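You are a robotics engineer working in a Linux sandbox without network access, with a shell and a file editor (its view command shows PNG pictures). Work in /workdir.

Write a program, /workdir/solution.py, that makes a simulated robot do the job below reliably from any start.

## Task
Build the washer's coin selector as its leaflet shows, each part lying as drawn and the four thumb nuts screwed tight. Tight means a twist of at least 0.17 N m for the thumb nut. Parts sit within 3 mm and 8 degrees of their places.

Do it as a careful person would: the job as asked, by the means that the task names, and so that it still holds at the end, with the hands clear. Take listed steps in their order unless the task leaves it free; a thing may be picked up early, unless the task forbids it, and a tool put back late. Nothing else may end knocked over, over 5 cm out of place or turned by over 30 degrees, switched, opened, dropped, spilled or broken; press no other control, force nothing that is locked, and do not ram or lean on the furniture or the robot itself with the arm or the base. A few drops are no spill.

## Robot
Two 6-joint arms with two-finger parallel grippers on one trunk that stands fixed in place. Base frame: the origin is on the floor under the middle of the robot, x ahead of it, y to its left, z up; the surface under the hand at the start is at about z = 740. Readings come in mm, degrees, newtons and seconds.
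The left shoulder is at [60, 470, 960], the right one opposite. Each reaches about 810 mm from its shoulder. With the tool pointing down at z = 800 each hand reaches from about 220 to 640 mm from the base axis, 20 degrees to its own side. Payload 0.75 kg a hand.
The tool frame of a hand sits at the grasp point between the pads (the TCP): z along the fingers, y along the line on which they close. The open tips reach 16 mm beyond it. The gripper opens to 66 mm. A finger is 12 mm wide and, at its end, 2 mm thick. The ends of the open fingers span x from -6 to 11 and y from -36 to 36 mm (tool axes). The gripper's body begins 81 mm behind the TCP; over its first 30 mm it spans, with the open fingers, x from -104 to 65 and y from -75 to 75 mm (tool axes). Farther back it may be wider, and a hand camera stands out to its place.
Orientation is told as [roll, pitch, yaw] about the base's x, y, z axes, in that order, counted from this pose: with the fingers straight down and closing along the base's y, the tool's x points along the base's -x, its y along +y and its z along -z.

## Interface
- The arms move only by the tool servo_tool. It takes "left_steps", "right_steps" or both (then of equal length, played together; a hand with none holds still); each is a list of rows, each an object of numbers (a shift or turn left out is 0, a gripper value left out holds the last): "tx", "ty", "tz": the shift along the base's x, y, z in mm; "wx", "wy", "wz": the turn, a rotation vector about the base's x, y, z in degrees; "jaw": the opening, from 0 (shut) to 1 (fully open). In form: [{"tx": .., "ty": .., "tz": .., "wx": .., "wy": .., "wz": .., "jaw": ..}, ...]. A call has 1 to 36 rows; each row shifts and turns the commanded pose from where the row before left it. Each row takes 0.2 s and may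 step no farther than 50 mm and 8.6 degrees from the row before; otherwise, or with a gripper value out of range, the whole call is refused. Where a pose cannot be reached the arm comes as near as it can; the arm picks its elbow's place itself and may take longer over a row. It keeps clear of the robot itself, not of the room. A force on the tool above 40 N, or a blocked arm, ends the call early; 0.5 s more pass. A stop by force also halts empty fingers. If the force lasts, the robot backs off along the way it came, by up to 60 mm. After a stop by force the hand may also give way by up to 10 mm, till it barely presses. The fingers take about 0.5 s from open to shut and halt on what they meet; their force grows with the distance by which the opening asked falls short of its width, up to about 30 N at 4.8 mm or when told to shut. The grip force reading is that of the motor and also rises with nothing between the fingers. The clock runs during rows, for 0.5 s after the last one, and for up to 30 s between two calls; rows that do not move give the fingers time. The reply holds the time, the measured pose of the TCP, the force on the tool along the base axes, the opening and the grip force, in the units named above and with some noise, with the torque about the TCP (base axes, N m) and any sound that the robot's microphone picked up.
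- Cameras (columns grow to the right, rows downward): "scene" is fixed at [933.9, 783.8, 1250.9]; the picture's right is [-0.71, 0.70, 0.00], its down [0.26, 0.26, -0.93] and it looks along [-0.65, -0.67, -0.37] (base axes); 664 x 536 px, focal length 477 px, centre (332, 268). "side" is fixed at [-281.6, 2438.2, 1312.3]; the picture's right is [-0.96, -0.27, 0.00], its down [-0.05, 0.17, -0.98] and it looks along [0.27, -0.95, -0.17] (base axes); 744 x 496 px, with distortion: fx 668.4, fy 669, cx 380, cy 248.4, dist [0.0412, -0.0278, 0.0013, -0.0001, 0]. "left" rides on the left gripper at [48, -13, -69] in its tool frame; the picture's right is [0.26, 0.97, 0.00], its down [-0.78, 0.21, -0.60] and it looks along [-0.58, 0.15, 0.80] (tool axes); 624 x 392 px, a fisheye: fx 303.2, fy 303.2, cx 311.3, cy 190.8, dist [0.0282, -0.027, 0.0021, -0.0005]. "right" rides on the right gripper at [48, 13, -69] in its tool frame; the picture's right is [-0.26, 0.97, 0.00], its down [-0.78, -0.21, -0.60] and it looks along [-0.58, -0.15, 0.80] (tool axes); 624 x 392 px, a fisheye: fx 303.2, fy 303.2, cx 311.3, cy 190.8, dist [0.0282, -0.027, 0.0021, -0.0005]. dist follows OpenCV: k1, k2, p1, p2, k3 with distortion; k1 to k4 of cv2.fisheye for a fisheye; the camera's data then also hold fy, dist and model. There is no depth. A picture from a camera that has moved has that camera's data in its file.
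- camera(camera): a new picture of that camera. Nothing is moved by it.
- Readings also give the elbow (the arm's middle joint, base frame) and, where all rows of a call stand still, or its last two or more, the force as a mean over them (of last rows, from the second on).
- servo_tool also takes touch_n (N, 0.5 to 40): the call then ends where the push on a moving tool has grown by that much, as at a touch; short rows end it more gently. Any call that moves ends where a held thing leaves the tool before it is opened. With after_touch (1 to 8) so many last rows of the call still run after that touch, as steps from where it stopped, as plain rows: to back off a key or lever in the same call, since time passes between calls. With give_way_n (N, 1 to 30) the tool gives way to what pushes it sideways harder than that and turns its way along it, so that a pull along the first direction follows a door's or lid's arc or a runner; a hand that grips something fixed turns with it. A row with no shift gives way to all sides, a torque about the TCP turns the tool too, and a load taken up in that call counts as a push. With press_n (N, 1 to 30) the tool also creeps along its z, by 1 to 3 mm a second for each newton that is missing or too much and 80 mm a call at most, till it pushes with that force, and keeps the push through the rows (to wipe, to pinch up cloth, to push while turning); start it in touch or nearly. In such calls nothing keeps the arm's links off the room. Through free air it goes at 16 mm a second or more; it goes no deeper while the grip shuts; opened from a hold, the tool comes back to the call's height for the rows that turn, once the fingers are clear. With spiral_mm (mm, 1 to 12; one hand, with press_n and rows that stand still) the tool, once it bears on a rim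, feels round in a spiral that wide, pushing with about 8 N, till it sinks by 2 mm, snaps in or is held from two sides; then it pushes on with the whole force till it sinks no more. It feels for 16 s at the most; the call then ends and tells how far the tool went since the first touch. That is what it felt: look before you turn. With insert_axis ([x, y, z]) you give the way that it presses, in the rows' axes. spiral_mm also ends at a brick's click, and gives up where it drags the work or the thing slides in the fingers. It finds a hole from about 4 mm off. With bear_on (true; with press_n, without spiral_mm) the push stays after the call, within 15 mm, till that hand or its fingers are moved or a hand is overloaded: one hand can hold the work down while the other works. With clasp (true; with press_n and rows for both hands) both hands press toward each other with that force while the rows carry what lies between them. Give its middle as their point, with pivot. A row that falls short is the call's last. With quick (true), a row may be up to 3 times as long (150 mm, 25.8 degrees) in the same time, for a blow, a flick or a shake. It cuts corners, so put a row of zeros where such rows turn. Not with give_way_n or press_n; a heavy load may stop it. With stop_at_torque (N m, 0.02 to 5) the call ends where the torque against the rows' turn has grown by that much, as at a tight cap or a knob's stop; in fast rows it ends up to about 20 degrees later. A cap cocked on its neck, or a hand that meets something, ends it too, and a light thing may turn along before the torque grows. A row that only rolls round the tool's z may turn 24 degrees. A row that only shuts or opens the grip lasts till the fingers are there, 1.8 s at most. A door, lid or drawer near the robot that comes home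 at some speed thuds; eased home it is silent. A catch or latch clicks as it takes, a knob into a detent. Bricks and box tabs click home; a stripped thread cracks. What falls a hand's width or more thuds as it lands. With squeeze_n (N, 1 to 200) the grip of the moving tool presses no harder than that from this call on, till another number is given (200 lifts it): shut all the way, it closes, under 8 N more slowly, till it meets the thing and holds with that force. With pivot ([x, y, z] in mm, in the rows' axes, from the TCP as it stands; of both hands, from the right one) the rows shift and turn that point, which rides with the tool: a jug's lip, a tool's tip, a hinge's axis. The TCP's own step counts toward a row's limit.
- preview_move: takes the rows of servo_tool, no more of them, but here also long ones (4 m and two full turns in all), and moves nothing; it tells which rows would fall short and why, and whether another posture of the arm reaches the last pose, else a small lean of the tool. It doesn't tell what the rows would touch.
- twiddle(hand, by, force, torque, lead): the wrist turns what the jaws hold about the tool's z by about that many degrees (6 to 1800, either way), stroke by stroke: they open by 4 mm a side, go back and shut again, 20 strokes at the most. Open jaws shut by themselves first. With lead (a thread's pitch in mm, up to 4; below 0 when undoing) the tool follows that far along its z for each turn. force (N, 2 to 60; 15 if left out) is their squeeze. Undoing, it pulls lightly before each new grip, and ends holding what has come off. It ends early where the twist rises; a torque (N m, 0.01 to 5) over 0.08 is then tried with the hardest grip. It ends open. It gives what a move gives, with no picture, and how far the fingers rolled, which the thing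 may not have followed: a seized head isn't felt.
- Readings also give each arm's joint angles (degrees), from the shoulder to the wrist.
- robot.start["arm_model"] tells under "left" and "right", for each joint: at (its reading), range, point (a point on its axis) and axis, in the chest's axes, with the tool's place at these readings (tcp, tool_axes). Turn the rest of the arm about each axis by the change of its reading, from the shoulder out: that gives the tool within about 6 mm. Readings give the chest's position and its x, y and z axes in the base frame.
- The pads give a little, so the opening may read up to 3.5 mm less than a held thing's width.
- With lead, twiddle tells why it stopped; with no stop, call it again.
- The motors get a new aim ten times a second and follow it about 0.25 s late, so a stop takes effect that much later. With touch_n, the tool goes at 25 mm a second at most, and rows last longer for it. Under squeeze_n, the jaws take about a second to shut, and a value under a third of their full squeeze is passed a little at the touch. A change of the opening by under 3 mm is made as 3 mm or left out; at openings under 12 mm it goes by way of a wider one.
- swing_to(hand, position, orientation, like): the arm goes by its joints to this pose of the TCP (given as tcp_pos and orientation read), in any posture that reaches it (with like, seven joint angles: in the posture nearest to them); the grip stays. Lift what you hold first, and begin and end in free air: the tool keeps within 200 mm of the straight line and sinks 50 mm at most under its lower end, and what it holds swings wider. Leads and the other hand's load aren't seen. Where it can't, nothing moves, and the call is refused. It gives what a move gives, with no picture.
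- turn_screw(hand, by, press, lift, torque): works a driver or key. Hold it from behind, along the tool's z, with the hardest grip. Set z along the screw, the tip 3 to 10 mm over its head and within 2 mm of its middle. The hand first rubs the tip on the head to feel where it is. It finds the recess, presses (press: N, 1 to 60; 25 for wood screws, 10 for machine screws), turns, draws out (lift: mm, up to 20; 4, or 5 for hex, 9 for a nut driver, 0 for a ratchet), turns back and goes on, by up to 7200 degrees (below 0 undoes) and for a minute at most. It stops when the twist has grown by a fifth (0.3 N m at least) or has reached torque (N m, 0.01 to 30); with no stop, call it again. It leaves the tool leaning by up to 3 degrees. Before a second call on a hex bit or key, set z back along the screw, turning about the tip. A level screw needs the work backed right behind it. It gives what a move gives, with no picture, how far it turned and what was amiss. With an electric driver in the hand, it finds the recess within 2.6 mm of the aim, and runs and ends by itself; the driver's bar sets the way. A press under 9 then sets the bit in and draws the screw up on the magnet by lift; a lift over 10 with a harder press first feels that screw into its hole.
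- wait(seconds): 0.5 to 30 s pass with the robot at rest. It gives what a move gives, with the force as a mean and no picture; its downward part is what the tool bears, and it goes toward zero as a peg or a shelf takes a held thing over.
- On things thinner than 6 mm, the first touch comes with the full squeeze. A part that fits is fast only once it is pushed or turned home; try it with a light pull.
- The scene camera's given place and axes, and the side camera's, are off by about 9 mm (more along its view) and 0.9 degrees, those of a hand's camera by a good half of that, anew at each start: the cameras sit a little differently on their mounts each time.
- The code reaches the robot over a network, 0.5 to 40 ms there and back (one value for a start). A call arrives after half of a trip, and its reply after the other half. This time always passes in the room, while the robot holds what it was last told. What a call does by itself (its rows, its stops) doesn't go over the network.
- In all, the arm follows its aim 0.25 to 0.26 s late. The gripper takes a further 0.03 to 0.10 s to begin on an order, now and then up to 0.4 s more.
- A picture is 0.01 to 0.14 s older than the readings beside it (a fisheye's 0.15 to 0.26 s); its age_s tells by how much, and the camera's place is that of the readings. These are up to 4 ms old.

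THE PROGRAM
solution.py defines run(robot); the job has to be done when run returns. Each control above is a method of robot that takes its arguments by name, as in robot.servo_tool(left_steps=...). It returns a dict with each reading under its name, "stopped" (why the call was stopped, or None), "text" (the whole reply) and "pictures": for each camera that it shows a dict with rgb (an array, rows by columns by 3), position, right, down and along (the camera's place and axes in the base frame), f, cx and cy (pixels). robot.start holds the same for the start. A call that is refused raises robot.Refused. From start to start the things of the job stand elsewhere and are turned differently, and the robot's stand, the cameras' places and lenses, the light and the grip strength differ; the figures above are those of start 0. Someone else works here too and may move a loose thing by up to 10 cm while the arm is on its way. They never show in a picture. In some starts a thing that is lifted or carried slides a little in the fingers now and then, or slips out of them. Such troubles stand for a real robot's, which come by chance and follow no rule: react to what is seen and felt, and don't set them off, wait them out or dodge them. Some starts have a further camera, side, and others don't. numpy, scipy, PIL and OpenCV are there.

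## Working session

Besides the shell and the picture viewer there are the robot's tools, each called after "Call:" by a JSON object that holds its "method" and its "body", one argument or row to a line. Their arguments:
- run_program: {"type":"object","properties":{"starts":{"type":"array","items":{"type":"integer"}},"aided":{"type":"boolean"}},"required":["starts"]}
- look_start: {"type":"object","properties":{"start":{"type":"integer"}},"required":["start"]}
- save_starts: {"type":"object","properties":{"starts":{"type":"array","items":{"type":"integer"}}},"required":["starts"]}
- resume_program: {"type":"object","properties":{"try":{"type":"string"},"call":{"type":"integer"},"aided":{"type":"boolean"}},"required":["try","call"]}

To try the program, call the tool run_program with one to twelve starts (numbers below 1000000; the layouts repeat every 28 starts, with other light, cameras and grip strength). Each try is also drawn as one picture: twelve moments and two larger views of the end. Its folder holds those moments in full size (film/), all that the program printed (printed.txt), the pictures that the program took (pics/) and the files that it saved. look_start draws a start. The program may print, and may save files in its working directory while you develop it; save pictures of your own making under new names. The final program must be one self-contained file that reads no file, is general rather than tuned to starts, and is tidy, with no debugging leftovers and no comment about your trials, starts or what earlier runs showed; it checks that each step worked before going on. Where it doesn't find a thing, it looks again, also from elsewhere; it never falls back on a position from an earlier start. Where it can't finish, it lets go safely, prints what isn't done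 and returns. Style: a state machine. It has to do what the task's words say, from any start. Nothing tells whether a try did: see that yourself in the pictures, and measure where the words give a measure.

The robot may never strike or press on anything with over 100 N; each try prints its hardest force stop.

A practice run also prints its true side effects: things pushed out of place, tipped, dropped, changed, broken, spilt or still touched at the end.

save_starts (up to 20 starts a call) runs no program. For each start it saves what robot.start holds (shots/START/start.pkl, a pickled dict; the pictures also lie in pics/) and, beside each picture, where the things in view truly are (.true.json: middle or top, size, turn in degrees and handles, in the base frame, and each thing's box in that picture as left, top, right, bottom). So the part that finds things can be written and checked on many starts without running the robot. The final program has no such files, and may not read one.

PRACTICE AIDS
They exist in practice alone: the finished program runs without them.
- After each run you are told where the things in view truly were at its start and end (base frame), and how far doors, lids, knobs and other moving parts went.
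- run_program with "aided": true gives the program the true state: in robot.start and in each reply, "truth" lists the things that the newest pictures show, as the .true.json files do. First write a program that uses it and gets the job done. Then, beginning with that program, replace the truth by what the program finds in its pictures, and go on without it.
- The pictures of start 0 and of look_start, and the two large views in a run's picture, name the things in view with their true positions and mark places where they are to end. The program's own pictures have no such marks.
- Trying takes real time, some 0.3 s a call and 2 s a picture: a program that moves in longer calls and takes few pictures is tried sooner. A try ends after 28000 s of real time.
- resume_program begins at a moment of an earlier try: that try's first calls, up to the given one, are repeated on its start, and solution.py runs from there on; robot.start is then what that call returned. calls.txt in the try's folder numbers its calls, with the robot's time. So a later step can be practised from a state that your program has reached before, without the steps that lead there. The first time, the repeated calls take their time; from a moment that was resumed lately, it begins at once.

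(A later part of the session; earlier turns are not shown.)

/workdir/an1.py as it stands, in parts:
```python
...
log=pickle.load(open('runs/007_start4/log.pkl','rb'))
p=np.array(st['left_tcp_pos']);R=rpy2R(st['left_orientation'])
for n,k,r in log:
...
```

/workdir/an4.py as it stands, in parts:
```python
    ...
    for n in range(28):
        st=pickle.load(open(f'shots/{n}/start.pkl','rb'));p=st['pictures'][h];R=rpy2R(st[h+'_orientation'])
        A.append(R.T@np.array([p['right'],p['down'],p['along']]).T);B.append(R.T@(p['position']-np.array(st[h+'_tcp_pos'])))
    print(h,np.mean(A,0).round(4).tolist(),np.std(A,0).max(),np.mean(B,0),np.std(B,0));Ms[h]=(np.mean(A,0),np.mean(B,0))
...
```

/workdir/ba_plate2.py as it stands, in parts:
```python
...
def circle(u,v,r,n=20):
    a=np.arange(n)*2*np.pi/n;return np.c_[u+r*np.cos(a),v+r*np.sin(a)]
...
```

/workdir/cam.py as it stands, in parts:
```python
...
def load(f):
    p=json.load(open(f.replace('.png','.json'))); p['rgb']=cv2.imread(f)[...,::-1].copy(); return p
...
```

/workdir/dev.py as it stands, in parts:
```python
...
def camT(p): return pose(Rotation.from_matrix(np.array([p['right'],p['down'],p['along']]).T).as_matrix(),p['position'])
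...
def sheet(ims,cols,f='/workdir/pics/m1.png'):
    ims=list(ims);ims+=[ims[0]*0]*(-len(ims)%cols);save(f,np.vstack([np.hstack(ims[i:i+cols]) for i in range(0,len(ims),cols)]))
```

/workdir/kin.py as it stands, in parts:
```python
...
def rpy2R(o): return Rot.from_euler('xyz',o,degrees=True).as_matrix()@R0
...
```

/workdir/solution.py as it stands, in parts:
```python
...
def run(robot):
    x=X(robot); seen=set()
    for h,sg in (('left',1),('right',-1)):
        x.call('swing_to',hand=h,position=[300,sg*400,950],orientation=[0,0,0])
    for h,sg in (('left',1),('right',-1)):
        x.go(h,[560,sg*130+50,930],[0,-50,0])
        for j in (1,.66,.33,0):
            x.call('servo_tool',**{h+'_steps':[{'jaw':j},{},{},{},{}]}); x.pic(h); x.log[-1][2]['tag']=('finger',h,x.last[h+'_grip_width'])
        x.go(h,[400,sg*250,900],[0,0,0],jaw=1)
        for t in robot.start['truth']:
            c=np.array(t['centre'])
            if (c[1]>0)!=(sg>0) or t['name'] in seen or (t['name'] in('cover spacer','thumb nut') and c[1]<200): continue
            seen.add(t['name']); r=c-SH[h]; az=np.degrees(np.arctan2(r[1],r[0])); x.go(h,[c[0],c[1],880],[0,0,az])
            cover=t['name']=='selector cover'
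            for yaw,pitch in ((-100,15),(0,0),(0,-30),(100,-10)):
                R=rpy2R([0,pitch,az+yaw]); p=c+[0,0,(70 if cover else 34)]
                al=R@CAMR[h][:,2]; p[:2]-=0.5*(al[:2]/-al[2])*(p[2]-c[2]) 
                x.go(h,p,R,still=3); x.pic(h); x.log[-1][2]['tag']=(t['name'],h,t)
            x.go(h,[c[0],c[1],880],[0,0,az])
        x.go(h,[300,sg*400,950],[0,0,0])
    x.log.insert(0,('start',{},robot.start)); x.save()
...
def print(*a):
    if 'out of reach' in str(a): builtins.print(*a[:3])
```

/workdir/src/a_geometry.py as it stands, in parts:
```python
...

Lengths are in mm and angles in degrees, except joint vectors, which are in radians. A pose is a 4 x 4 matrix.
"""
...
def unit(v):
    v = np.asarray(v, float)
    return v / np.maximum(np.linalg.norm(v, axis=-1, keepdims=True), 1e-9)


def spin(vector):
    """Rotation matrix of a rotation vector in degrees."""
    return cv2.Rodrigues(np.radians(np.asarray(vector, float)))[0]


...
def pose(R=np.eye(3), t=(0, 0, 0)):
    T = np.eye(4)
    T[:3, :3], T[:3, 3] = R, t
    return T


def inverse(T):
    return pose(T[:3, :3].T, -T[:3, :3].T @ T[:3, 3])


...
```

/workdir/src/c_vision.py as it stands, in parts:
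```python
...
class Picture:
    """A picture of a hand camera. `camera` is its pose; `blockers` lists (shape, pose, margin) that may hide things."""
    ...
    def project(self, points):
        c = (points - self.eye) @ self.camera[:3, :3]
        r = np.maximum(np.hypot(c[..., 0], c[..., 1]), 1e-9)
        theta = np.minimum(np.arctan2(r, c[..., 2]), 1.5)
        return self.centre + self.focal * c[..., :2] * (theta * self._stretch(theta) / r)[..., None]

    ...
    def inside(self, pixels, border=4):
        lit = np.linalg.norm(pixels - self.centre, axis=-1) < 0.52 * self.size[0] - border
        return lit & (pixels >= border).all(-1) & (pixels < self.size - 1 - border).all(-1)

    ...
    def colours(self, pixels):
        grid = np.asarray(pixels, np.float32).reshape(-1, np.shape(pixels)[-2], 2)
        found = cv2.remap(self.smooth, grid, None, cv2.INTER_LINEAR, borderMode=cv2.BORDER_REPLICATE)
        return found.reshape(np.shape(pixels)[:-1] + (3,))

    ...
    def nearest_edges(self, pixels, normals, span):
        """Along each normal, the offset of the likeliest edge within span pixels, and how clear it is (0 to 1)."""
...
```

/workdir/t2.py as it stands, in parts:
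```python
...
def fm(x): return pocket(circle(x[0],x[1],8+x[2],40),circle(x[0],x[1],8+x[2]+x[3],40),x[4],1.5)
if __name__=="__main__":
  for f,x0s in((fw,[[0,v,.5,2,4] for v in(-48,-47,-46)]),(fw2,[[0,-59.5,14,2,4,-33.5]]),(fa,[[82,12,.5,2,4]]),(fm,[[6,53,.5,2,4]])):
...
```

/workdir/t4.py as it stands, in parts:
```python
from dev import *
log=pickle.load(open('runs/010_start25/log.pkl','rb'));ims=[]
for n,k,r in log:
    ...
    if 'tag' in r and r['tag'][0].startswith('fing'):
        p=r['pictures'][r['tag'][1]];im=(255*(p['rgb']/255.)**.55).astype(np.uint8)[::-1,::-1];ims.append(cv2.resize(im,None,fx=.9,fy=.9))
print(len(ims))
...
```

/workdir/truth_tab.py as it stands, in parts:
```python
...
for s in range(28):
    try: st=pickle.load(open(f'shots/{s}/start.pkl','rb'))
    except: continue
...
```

View /workdir/pics/m1.png

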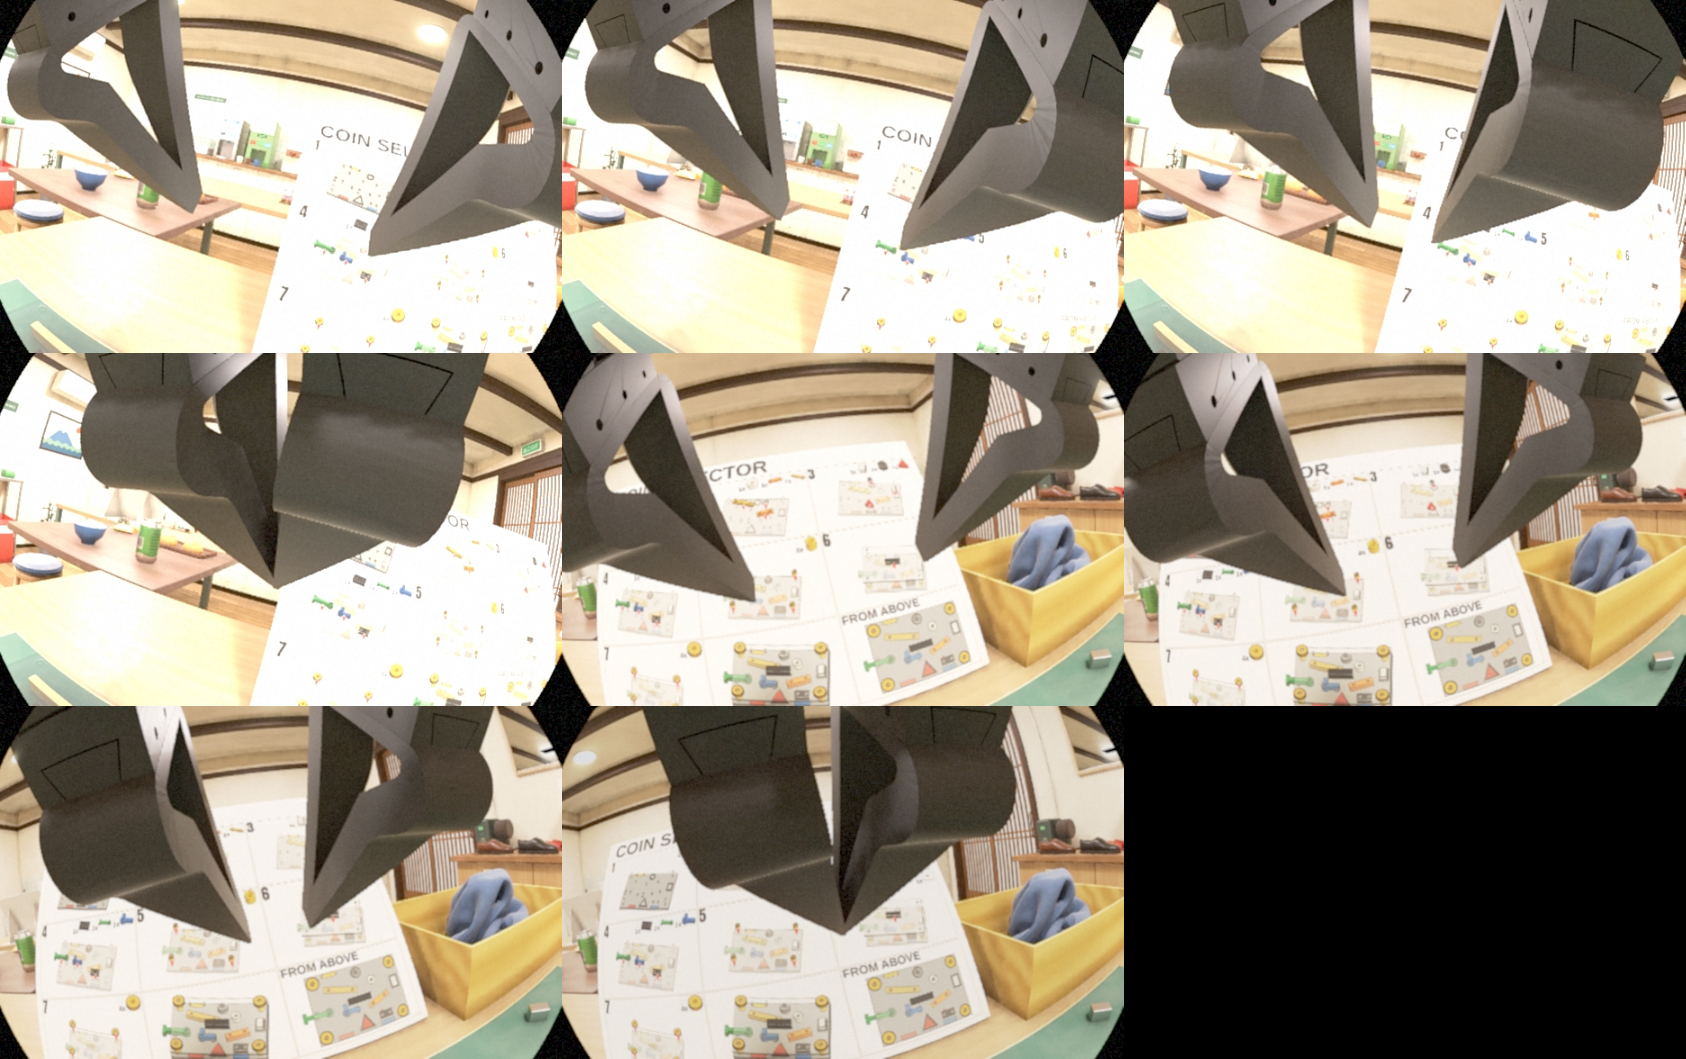

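```bash
cd /workdir; cat > ba_finger.py <<'EOF'
from dev import *
from kin import rpy2R
# lines: two points each (x,y,z); y from the pad plane
L0=dict(outer=[(5.5,2,16),(16,22,-40)],far=[(-5.5,0,16),(-30,5,-55)],tip=[(-5.5,0,16),(5.5,0,16)],near=[(5.5,0,16),(15,4,-42)])
def edges(L,w,names):
    P=[];D=[];K=[]
    for s in(1,-1):
        for k in names:
            a,b=(np.array(p,float)*[1,s,1]+[0,s*w/2,0] for p in L[k]);n=6 if k=='tip' else 22
            t=np.linspace(.15,.85,n) if k=='tip' else np.linspace(.04,.9 if k!='far' else .8,n);P.append(a+t[:,None]*(b-a));D.append(np.tile(unit(b-a),(n,1)));K+=[(k,s)]*n
    return np.vstack(P),np.vstack(D),K
def views():
    V=[]
    for s in range(28):
        st=pickle.load(open(f'shots/{s}/start.pkl','rb'))
        for h in('left','right'):
            M=inverse(pose(rpy2R(st[h+'_orientation']),st[h+'_tcp_pos']))@camT(st['pictures'][h]);V.append(dict(h=h,M=M,pics=[(Picture(st['pictures'][h],M),st[h+'_grip_width'])],s=s))
    log=pickle.load(open('runs/010_start25/log.pkl','rb'));last=None
    for h in('left','right'):
        v=dict(h=h,M=[v for v in V if v['s']==25 and v['h']==h][0]['M'],pics=[],s=100)
        for n,k,r in log:
            if 'left_tcp_pos' in r: last=r
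            if 'tag' in r and r['tag'][:2]==('finger',h): v['pics'].append((Picture(r['pictures'][h],v['M']),last[h+'_grip_width'] if last else 66.))
        print([w for p,w in v['pics']]);V.append(v)
    return V
def px_of(v,pic,P,x): return pic.project(P@spin(x[:3]).T+x[3:])
if __name__=='__main__':
    V=views();L={k:np.array(v,float) for k,v in L0.items()};names=['outer','far','tip']
    g=np.arange(-14,14.1,1.5);G=np.stack(np.meshgrid(g,g,g),-1).reshape(-1,3)
    for v in V:
        sc=0
        for pic,w in v['pics']:
            P,D,K=edges(L,w,names);px=pic.project(P);n=unit((pic.project(P+D)-px)[:,::-1]*[-1,1])
            c=np.array([(2,3+w/2,-5),(2,-3-w/2,-5)]);cp=pic.project(c)[[0 if k[1]>0 else 1 for k in K]];n*=np.sign(((px-cp)*n).sum(1))[:,None]
            q=pic.project(P[None]+G[:,None]);lg=lambda q:np.log(pic.colours(q).max(-1)+25)
            sc=sc+np.clip(lg(q+4*n)-lg(q-4*n),-.7,.7).mean(1)
        v['x']=np.r_[0,0,0,G[sc.argmax()]]
    def measure(span):
        for v in V:
            v['m']=[]
            for pic,w in v['pics']:
                if w<15: v['m'].append(None);continue
                P,D,K=edges(L,w,names);px=px_of(v,pic,P,v['x']);n=unit((px_of(v,pic,P+.2*D,v['x'])-px)[:,::-1]*[-1,1]);o,c=pic.nearest_edges(px,n,span)
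                v['m'].append((px+o[:,None]*n,n,c*pic.inside(px)))
    def un(z): return {k:L[k]+z[6*i:6*i+6].reshape(2,3) for i,k in enumerate(names)}
    def res(v,x,Lz):
        out=[]
        for (pic,w),m in zip(v['pics'],v['m']):
            if m is not None: out.append(((px_of(v,pic,edges(Lz,w,names)[0],x)-m[0])*m[1]).sum(1)*np.sqrt(m[2]))
        return np.concatenate(out)
    for span in(8,8,6,6,4,4,3,3,2):
        measure(span);nz=6*len(names);H=np.diag(np.tile([.05,.05,30],2*len(names)));b=np.zeros(nz);keep=[];Wp=np.diag([1/.3]*3+[1/3]*3)**2
        for v in V:
            r=res(v,v['x'],L);w=1/(1+(r/(span/4))**2)/1.
            A=np.array([(res(v,v['x'],un(1e-3*e))-r)/1e-3 for e in np.eye(nz)]).T;B=np.array([(res(v,v['x']+1e-3*e,L)-r)/1e-3 for e in np.eye(6)]).T
            C=np.linalg.inv(B.T@(B*w[:,None])+Wp);D=A.T@(B*w[:,None]);gb=B.T@(w*r)+Wp@v['x'];H+=A.T@(A*w[:,None])-D@C@D.T;b+=A.T@(w*r)-D@C@gb;keep.append((C,D,gb));v['r']=np.median(np.abs(r))
        dz=-np.linalg.solve(H,b);L=un(dz)
        for v,(C,D,gb) in zip(V,keep): v['x']=v['x']-C@(gb+D.T@dz)
        print(span,np.median([v['r'] for v in V]),{k:l.round(2).tolist() for k,l in L.items()},flush=True)
    X=np.array([v['x'] for v in V]);print('mean',X.mean(0),'sd',X.std(0))
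    for v in V[-2:]+V[50:52]+V[:12]: print(v['s'],v['h'],v['x'],round(v['r'],2))
    print(np.array([v['r'] for v in V]))
    for h in('left','right'):
        Ms=np.array([v['M'] for v in V if v['h']==h]);print(h,Ms.mean(0).round(4).tolist(),Ms.std(0)[:3,3])
    ims=[]
    for v in V[-2:]+V[:4]:
        pic,w=v['pics'][min(1,len(v['pics'])-1)];im=cv2.resize(pic.rgb,None,fx=1.3,fy=1.3)
        for p in px_of(v,pic,edges(L,w,names)[0],v['x']): cv2.circle(im,tuple(int(a) for a in((p+.5)*1.3-.5)*16),20,(255,0,255),-1,cv2.LINE_AA,4)
        ims.append(im[::-1,::-1])
    sheet(ims,2)
EOF
timeout 570 python3 ba_finger.py
```

```text
[65.9, 44.0, 22.0, 0.0]
[65.9, 44.0, 22.0, 0.0]
8 1.5265079347192305 {'outer': [[8.53, 1.75, 16.0], [19.98, 24.47, -40.0]], 'far': [[-1.32, 0.02, 16.0], [-26.38, 6.65, -55.0]], 'tip': [[-5.43, 0.08, 15.94], [5.57, 0.15, 15.99]]}
8 0.1963946437575206 {'outer': [[8.45, 2.01, 16.0], [19.7, 25.82, -40.0]], 'far': [[-1.4, 0.07, 16.0], [-26.55, 6.88, -55.0]], 'tip': [[-5.06, 0.47, 15.8], [5.5, -0.09, 16.05]]}
6 0.11673097826854859 {'outer': [[8.43, 2.03, 16.0], [19.67, 25.86, -39.99]], 'far': [[-1.43, 0.08, 16.0], [-26.5, 6.85, -55.0]], 'tip': [[-3.66, 0.43, 15.7], [5.15, -0.09, 16.08]]}
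6 0.11210148726095856 {'outer': [[8.41, 1.97, 16.0], [19.66, 25.81, -39.99]], 'far': [[-1.4, 0.07, 16.0], [-26.48, 6.85, -55.0]], 'tip': [[-2.61, 0.2, 15.66], [5.41, -0.0, 16.07]]}
4 0.10947799418849058 {'outer': [[8.41, 1.94, 16.0], [19.65, 25.78, -39.99]], 'far': [[-1.36, 0.05, 16.0], [-26.41, 6.82, -55.0]], 'tip': [[-2.28, 0.07, 15.65], [6.36, 0.08, 16.04]]}
4 0.1048183765691488 {'outer': [[8.41, 1.93, 16.0], [19.65, 25.79, -39.99]], 'far': [[-1.34, 0.04, 16.0], [-26.4, 6.82, -55.0]], 'tip': [[-2.14, 0.03, 15.65], [7.25, 0.13, 16.01]]}
3 0.10353382337179111 {'outer': [[8.41, 1.9, 16.0], [19.65, 25.78, -39.99]], 'far': [[-1.33, 0.04, 16.0], [-26.38, 6.81, -55.0]], 'tip': [[-2.06, 0.02, 15.65], [8.0, 0.15, 15.98]]}
3 0.10210956621292919 {'outer': [[8.41, 1.88, 16.0], [19.65, 25.77, -39.99]], 'far': [[-1.32, 0.04, 16.0], [-26.37, 6.81, -55.0]], 'tip': [[-1.95, 0.02, 15.65], [8.55, 0.16, 15.96]]}
2 0.1032999362100924 {'outer': [[8.41, 1.88, 16.0], [19.64, 25.79, -39.99]], 'far': [[-1.31, 0.03, 16.0], [-26.33, 6.79, -55.0]], 'tip': [[-1.81, 0.02, 15.64], [8.97, 0.15, 15.94]]}
mean [ 0.08  0.    0.    0.01  0.73 -0.13] sd [0.23 0.22 0.29 4.04 3.19 4.99]
100 left [ 0.04  0.    0.07  1.2  -0.67  2.28] 0.15
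100 right [ 0.31 -0.01  0.28 -4.26  0.59  5.53] 0.16
25 left [-0.07  0.02  0.12  1.19 -0.63  2.47] 0.15
25 right [ 0.19  0.09  0.15 -4.19  0.55  5.59] 0.12
0 left [ 0.5  -0.03 -0.11 -7.26  1.73  2.54] 0.1
0 right [-0.39  0.35 -0.17  1.17  5.87 -2.54] 0.12
1 left [ 0.18 -0.49 -0.15 -2.65  1.59 -3.7 ] 0.1
1 right [ 0.15 -0.01 -0.48 -1.73  1.91 -1.76] 0.11
2 left [-0.1  -0.1   0.18  0.42  1.78 -5.  ] 0.09
2 right [-0.47  0.52  0.05  0.36  6.8   1.46] 0.12
3 left [ 0.05 -0.24 -0.16  0.22 -0.65  2.54] 0.14
3 right [-0.05  0.47  0.13  5.37  0.43 -4.63] 0.09
4 left [ 0.27  0.04 -0.28 -0.94  9.14 -3.68] 0.11
4 right [ 0.04 -0.03  0.82  8.34  5.91 -1.72] 0.29
5 left [-0.01  0.77 -0.02  3.81 -1.57  1.01] 0.14
5 right [ 0.13  0.05  0.15 -0.55 -3.15  3.02] 0.1
[0.1  0.12 0.1  0.11 0.09 0.12 0.14 0.09 0.11 0.29 0.14 0.1  0.12 0.1  0.11 0.11 0.15 0.07 0.11 0.11 0.1  0.09 0.09 0.09 0.1  0.09 0.13 0.1  0.11 0.1  0.1  0.1  0.11 0.09 0.08 0.1  0.09 0.09 0.12
 0.12 0.11 0.07 0.08 0.09 0.1  0.07 0.09 0.1  0.13 0.09 0.15 0.12 0.12 0.12 0.09 0.16 0.15 0.16]
left [[0.2559, -0.7756, -0.577, 47.8335], [0.9667, 0.2054, 0.1526, -12.605], [0.0002, -0.5968, 0.8024, -69.4455], [0.0, 0.0, 0.0, 1.0]] [0.89 0.68 0.38]
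right [[-0.2561, -0.7758, -0.5767, 47.8519], [0.9666, -0.2055, -0.1529, 12.6321], [0.0001, -0.5966, 0.8025, -69.4589], [0.0, 0.0, 0.0, 1.0]] [0.32 0.38 0.16]
```

View /workdir/pics/m1.png

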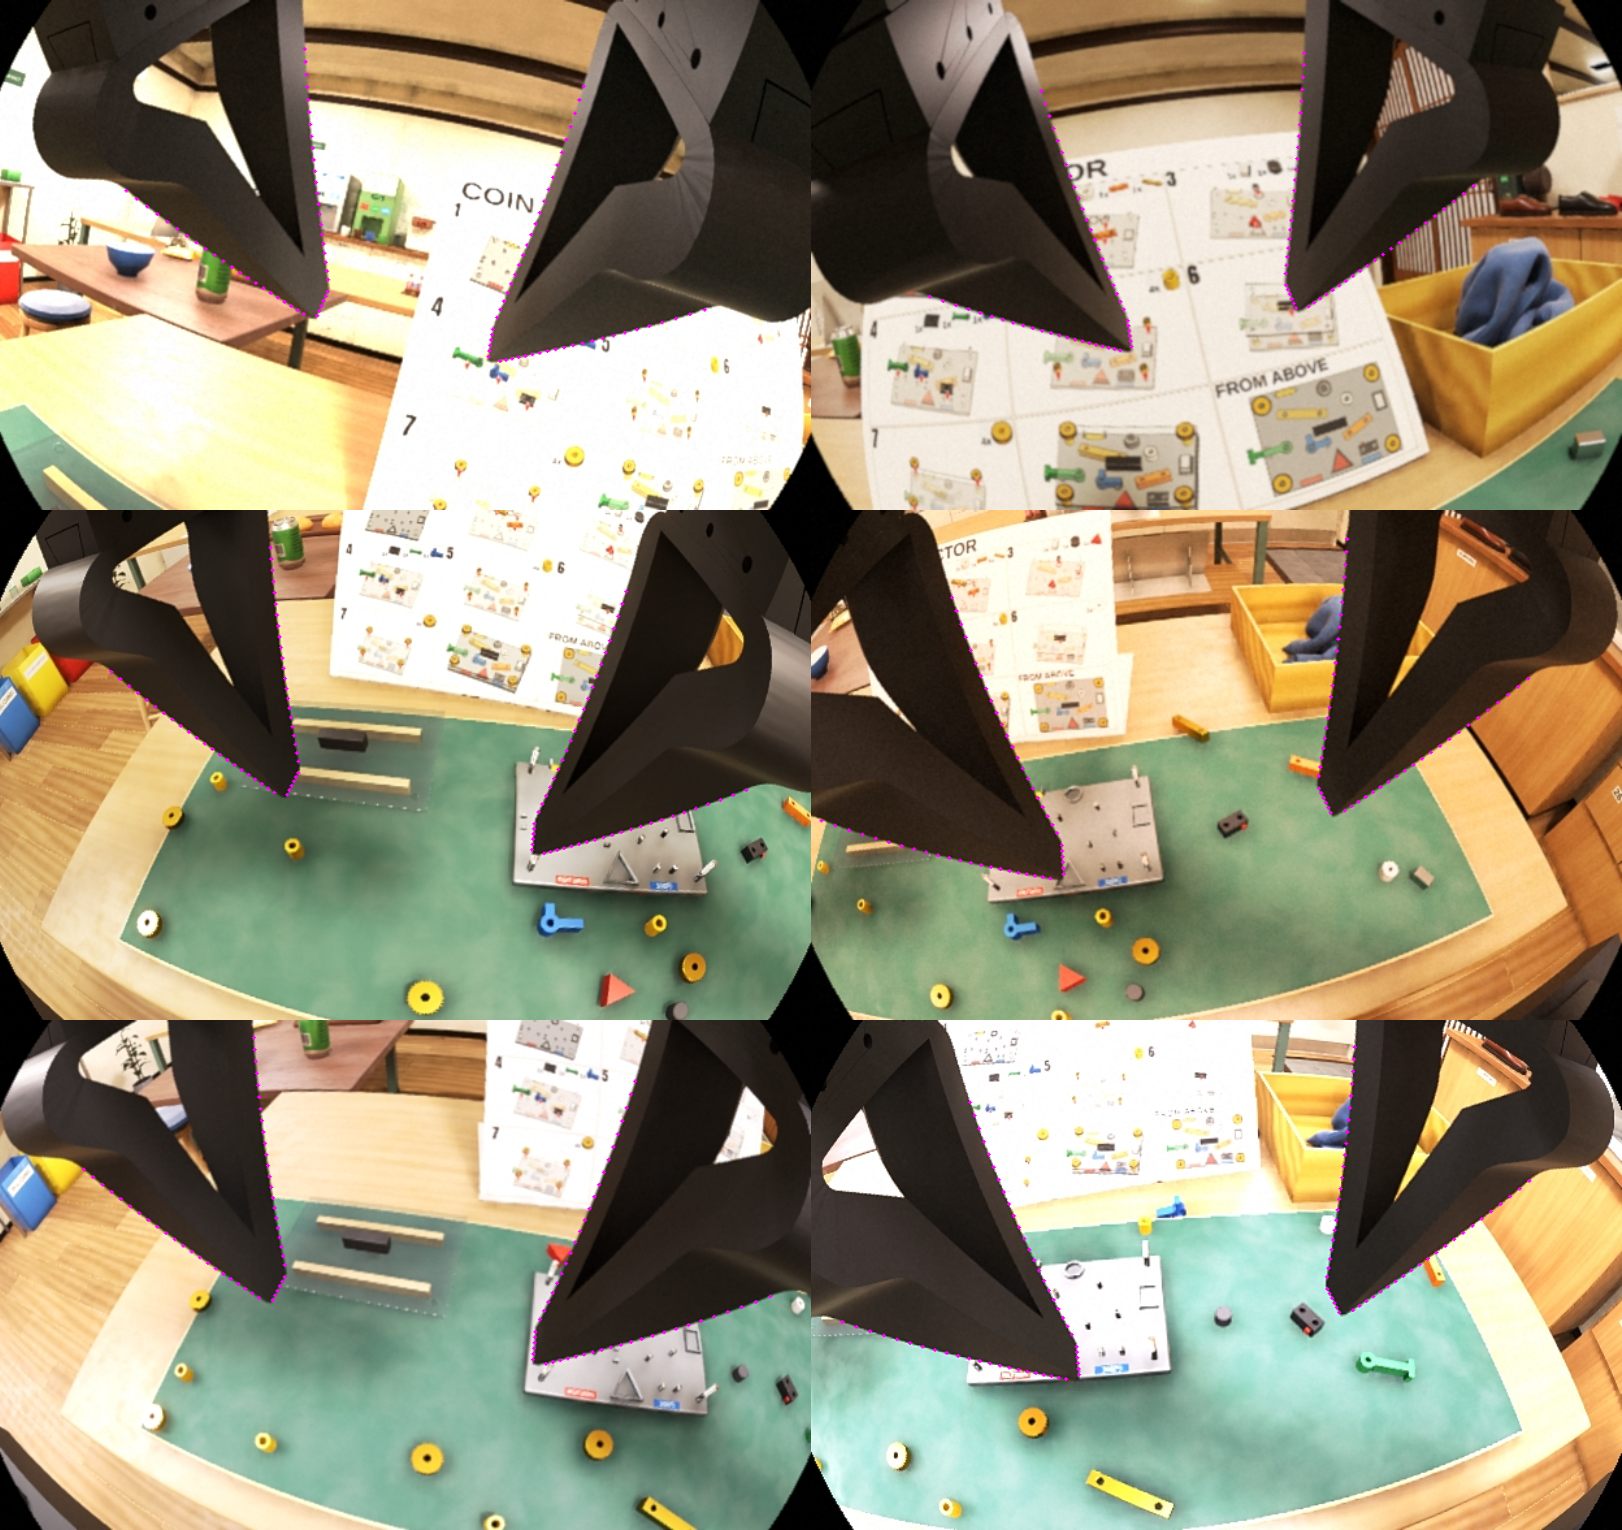

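```bash
cd /workdir
cat > src/d_arm.py <<'EOF'


# ------------------------------------------------------------------------------------------------ the arms

UPPER_ARM, FOREARM, HAND = 305.94, 300.0, 199.7
HAND_TO_TOOL = np.array([[0, 0, 1], [0, 1, 0], [-1, 0, 0]], float)


def hinge(axis, radians):
    c, s = np.cos(radians), np.sin(radians)
    i, j = (axis + 1) % 3, (axis + 2) % 3
    R = np.zeros(np.shape(radians) + (3, 3))
    R[..., axis, axis], R[..., i, i], R[..., j, j], R[..., j, i], R[..., i, j] = 1, c, c, s, -s
    return R


def forward(shoulder, joints):
    """The tool's pose and the step that it makes per degree of each joint.

    The joints are: the arm's heading, the upper arm's dip below level, the elbow's bend, and the wrist's roll,
    pitch and second roll."""
    R, point, axes, points = np.eye(3), np.array(shoulder, float), [], []
    for axis, turn, length in zip((2, 1, 1, 0, 1, 0), np.radians(joints), (0, UPPER_ARM, FOREARM, 0, HAND, 0)):
        axes.append(R[:, axis])
        points.append(point)
        R = R @ hinge(axis, turn)
        point = point + length * R[:, 0]
    axes = np.array(axes)
    return pose(R @ HAND_TO_TOOL, point), np.c_[axes, np.radians(np.cross(axes, point - np.array(points)))].T


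def backward(shoulder, T):
    """The joints for one pose or a stack of poses. Out of reach, the elbow's bend is zero."""
    wrist = T[..., :3, 3] - HAND * T[..., :3, 2] - shoulder
    x, y, z = np.moveaxis(wrist, -1, 0)
    bend = np.arccos(np.clip((x * x + y * y + z * z - UPPER_ARM ** 2 - FOREARM ** 2) / (2 * UPPER_ARM * FOREARM), -1, 1))
    dip = -np.arctan2(z, np.hypot(x, y)) - np.arctan2(FOREARM * np.sin(bend), UPPER_ARM + FOREARM * np.cos(bend))
    swing = np.arctan2(y, x)
    N = hinge(1, -dip - bend) @ hinge(2, -swing) @ T[..., :3, :3] @ HAND_TO_TOOL.T
    return np.degrees(np.stack([swing, dip, bend, np.arctan2(N[..., 1, 0], -N[..., 2, 0]),
                                np.arccos(np.clip(N[..., 0, 0], -1, 1)), np.arctan2(N[..., 0, 1], N[..., 0, 2])], -1))
EOF
sed -i 's/Lengths are in mm and angles in degrees, except joint vectors, which are in radians./Lengths are in mm and angles in degrees./' src/a_geometry.py
cat > t5.py <<'EOF'
from dev import *
from kin import rpy2R
for f in('runs/010_start25/log.pkl','runs/008_start6/log.pkl'):
  log=pickle.load(open(f,'rb'))
  for h,s in(('left',1),('right',-1)):
    D=[];sh=np.array([60,470*s,960.])
    for n,k,r in log:
        if h+'_tcp_pos' in r:
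            T=pose(rpy2R(r[h+'_orientation']),r[h+'_tcp_pos']);q=backward(sh,T);j=np.array(r[h+'_joint angles'])[[0,1,3,4,5,6]]
            assert np.abs(forward(sh,q)[0]-T).max()<1e-6
            if j[4]>5: D.append(np.r_[q,j])
    D=np.array(D);sg=np.sign([np.corrcoef(D[:,i],D[:,6+i])[0,1] for i in range(6)]);E=D[:,:6]-sg*D[:,6:]
    print(h,len(D),sg,E.mean(0),E.std(0),D[:,:6].min(0),D[:,:6].max(0))
st=pickle.load(open('shots/3/start.pkl','rb'));print(st['arm_model']['left']);print({k:v for k,v in st['pictures']['left'].items() if k!='rgb'});print(st.keys())
print(log[0][2]['text'])
EOF
python3 t5.py
```

```text
left 30 [-1.  1.  1. -1.  1. -1.] [ -0.   -78.78 -11.2    0.04  -0.04  -0.09] [0.04 0.04 0.07 0.09 0.07 0.09] [ -60.57  -94.3    48.15   -0.95    8.46 -111.41] [-16.32 -29.59 120.08  61.89  86.54  91.06]
right 53 [1. 1. 1. 1. 1. 1.] [  0.01 -78.77 -11.2   -0.04  -0.05   0.07] [0.03 0.04 0.04 0.06 0.09 0.07] [  16.2   -94.68   40.77 -176.22    7.66   -0.95] [ 61.44 -38.26 138.31  23.2  105.41 176.26]
left 71 [-1.  1.  1. -1.  1. -1.] [ -0.01 -78.8  -11.17   0.    -0.06  -0.06] [0.04 0.05 0.07 0.06 0.07 0.06] [-51.9  -94.76  33.28  -1.14  25.57 -79.9 ] [-16.25 -15.93 118.06   1.    90.76 173.61]
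right 71 [1. 1. 1. 1. 1. 1.] [  0.01 -78.8  -11.18   0.    -0.05   0.06] [0.04 0.05 0.06 0.07 0.06 0.08] [  16.24  -94.72   32.8    -3.44   26.58 -175.27] [ 60.14 -17.4  118.02   0.83  98.24  84.55]
{'at': [50.6, 9.29, 0.0, 75.32, -0.03, 96.29, 50.38], 'range': [[-175.0, 175.0], [-104.0, 70.0], [0.0, 0.0], [2.0, 178.0], [-175.0, 175.0], [-105.0, 126.0], [-175.0, 175.0]], 'point': [[60.0, 470.0, -48.1], [60.0, 470.0, 0.0], [60.0, 470.0, 0.0], [128.0, 387.2, 286.4], [254.4, 233.3, 305.2], [317.6, 156.4, 314.6], [316.6, 157.7, 209.9]], 'axis': [[0.0, 0.0, -1.0], [0.7728, 0.6347, 0.0], [0.0, 0.0, 0.0], [0.7728, 0.6347, 0.0], [-0.6319, 0.7693, -0.0938], [0.7727, 0.6347, 0.0004], [0.0097, -0.0125, 0.9999]], 'slides': [False, False, False, False, False, False, False], 'tcp': [315.8, 158.8, 114.9], 'tool_axes': [[-1.0, 0.0029, 0.0089], [0.003, 0.9999, 0.0124], [-0.0089, 0.0125, -0.9999]]}
{'position': array([ 267.7,  145.3, 1144.6]), 'right': array([-0.25,  0.97,  0.01]), 'down': array([0.78, 0.2 , 0.59]), 'along': array([ 0.57,  0.16, -0.81]), 'f': 303.2, 'cx': 311.3, 'cy': 190.8, 'fy': 303.2, 'dist': array([ 0.03, -0.03,  0.  , -0.  ]), 'model': 'fisheye', 'age_s': 0.198}
dict_keys(['stopped', 'text', 'time_s', 'left_tcp_pos', 'left_orientation', 'left_force', 'left_wrist_torque', 'left_grip_width', 'left_finger_force', 'left_joint angles', 'left_elbow', 'right_tcp_pos', 'right_orientation', 'right_force', 'right_wrist_torque', 'right_grip_width', 'right_finger_force', 'right_joint angles', 'right_elbow', 'chest position', 'chest axes', 'head pan, tilt', 'pictures', 'arm_model'])
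time_s: 0.0
left_tcp_pos: [330.0, 126.0, 1030.7]
left_orientation: [0.8, 0.6, -0.2]
left_force: [-0.8, 0.2, 0.8]
left_wrist_torque: [0.01, 0.02, -0.01]
left_grip_width: 66.0
left_finger_force: 0.1
left_joint angles: [51.9, 16.1, 0.0, 74.1, 0.0, 90.7, 51.7]
left_elbow: [146.9, 358.9, 1232.0]
right_tcp_pos: [265.1, -112.8, 1081.7]
right_orientation: [-0.7, 0.4, 0.2]
right_force: [0.1, -0.2, 0.2]
right_wrist_torque: [0.01, -0.01, -0.03]
right_grip_width: 66.0
right_finger_force: 0.1
right_joint angles: [60.1, 11.3, 0.0, 71.2, 0.0, 98.3, 59.9]
right_elbow: [118.9, -368.0, 1241.9]
chest position: [0.1, -0.0, 959.9]
chest axes: [[1.0, 0.0, 0.0], [0.0, 1.0, 0.0], [0.0, 0.0, 1.0]]
head pan, tilt: [-3.3, 49.0]
```

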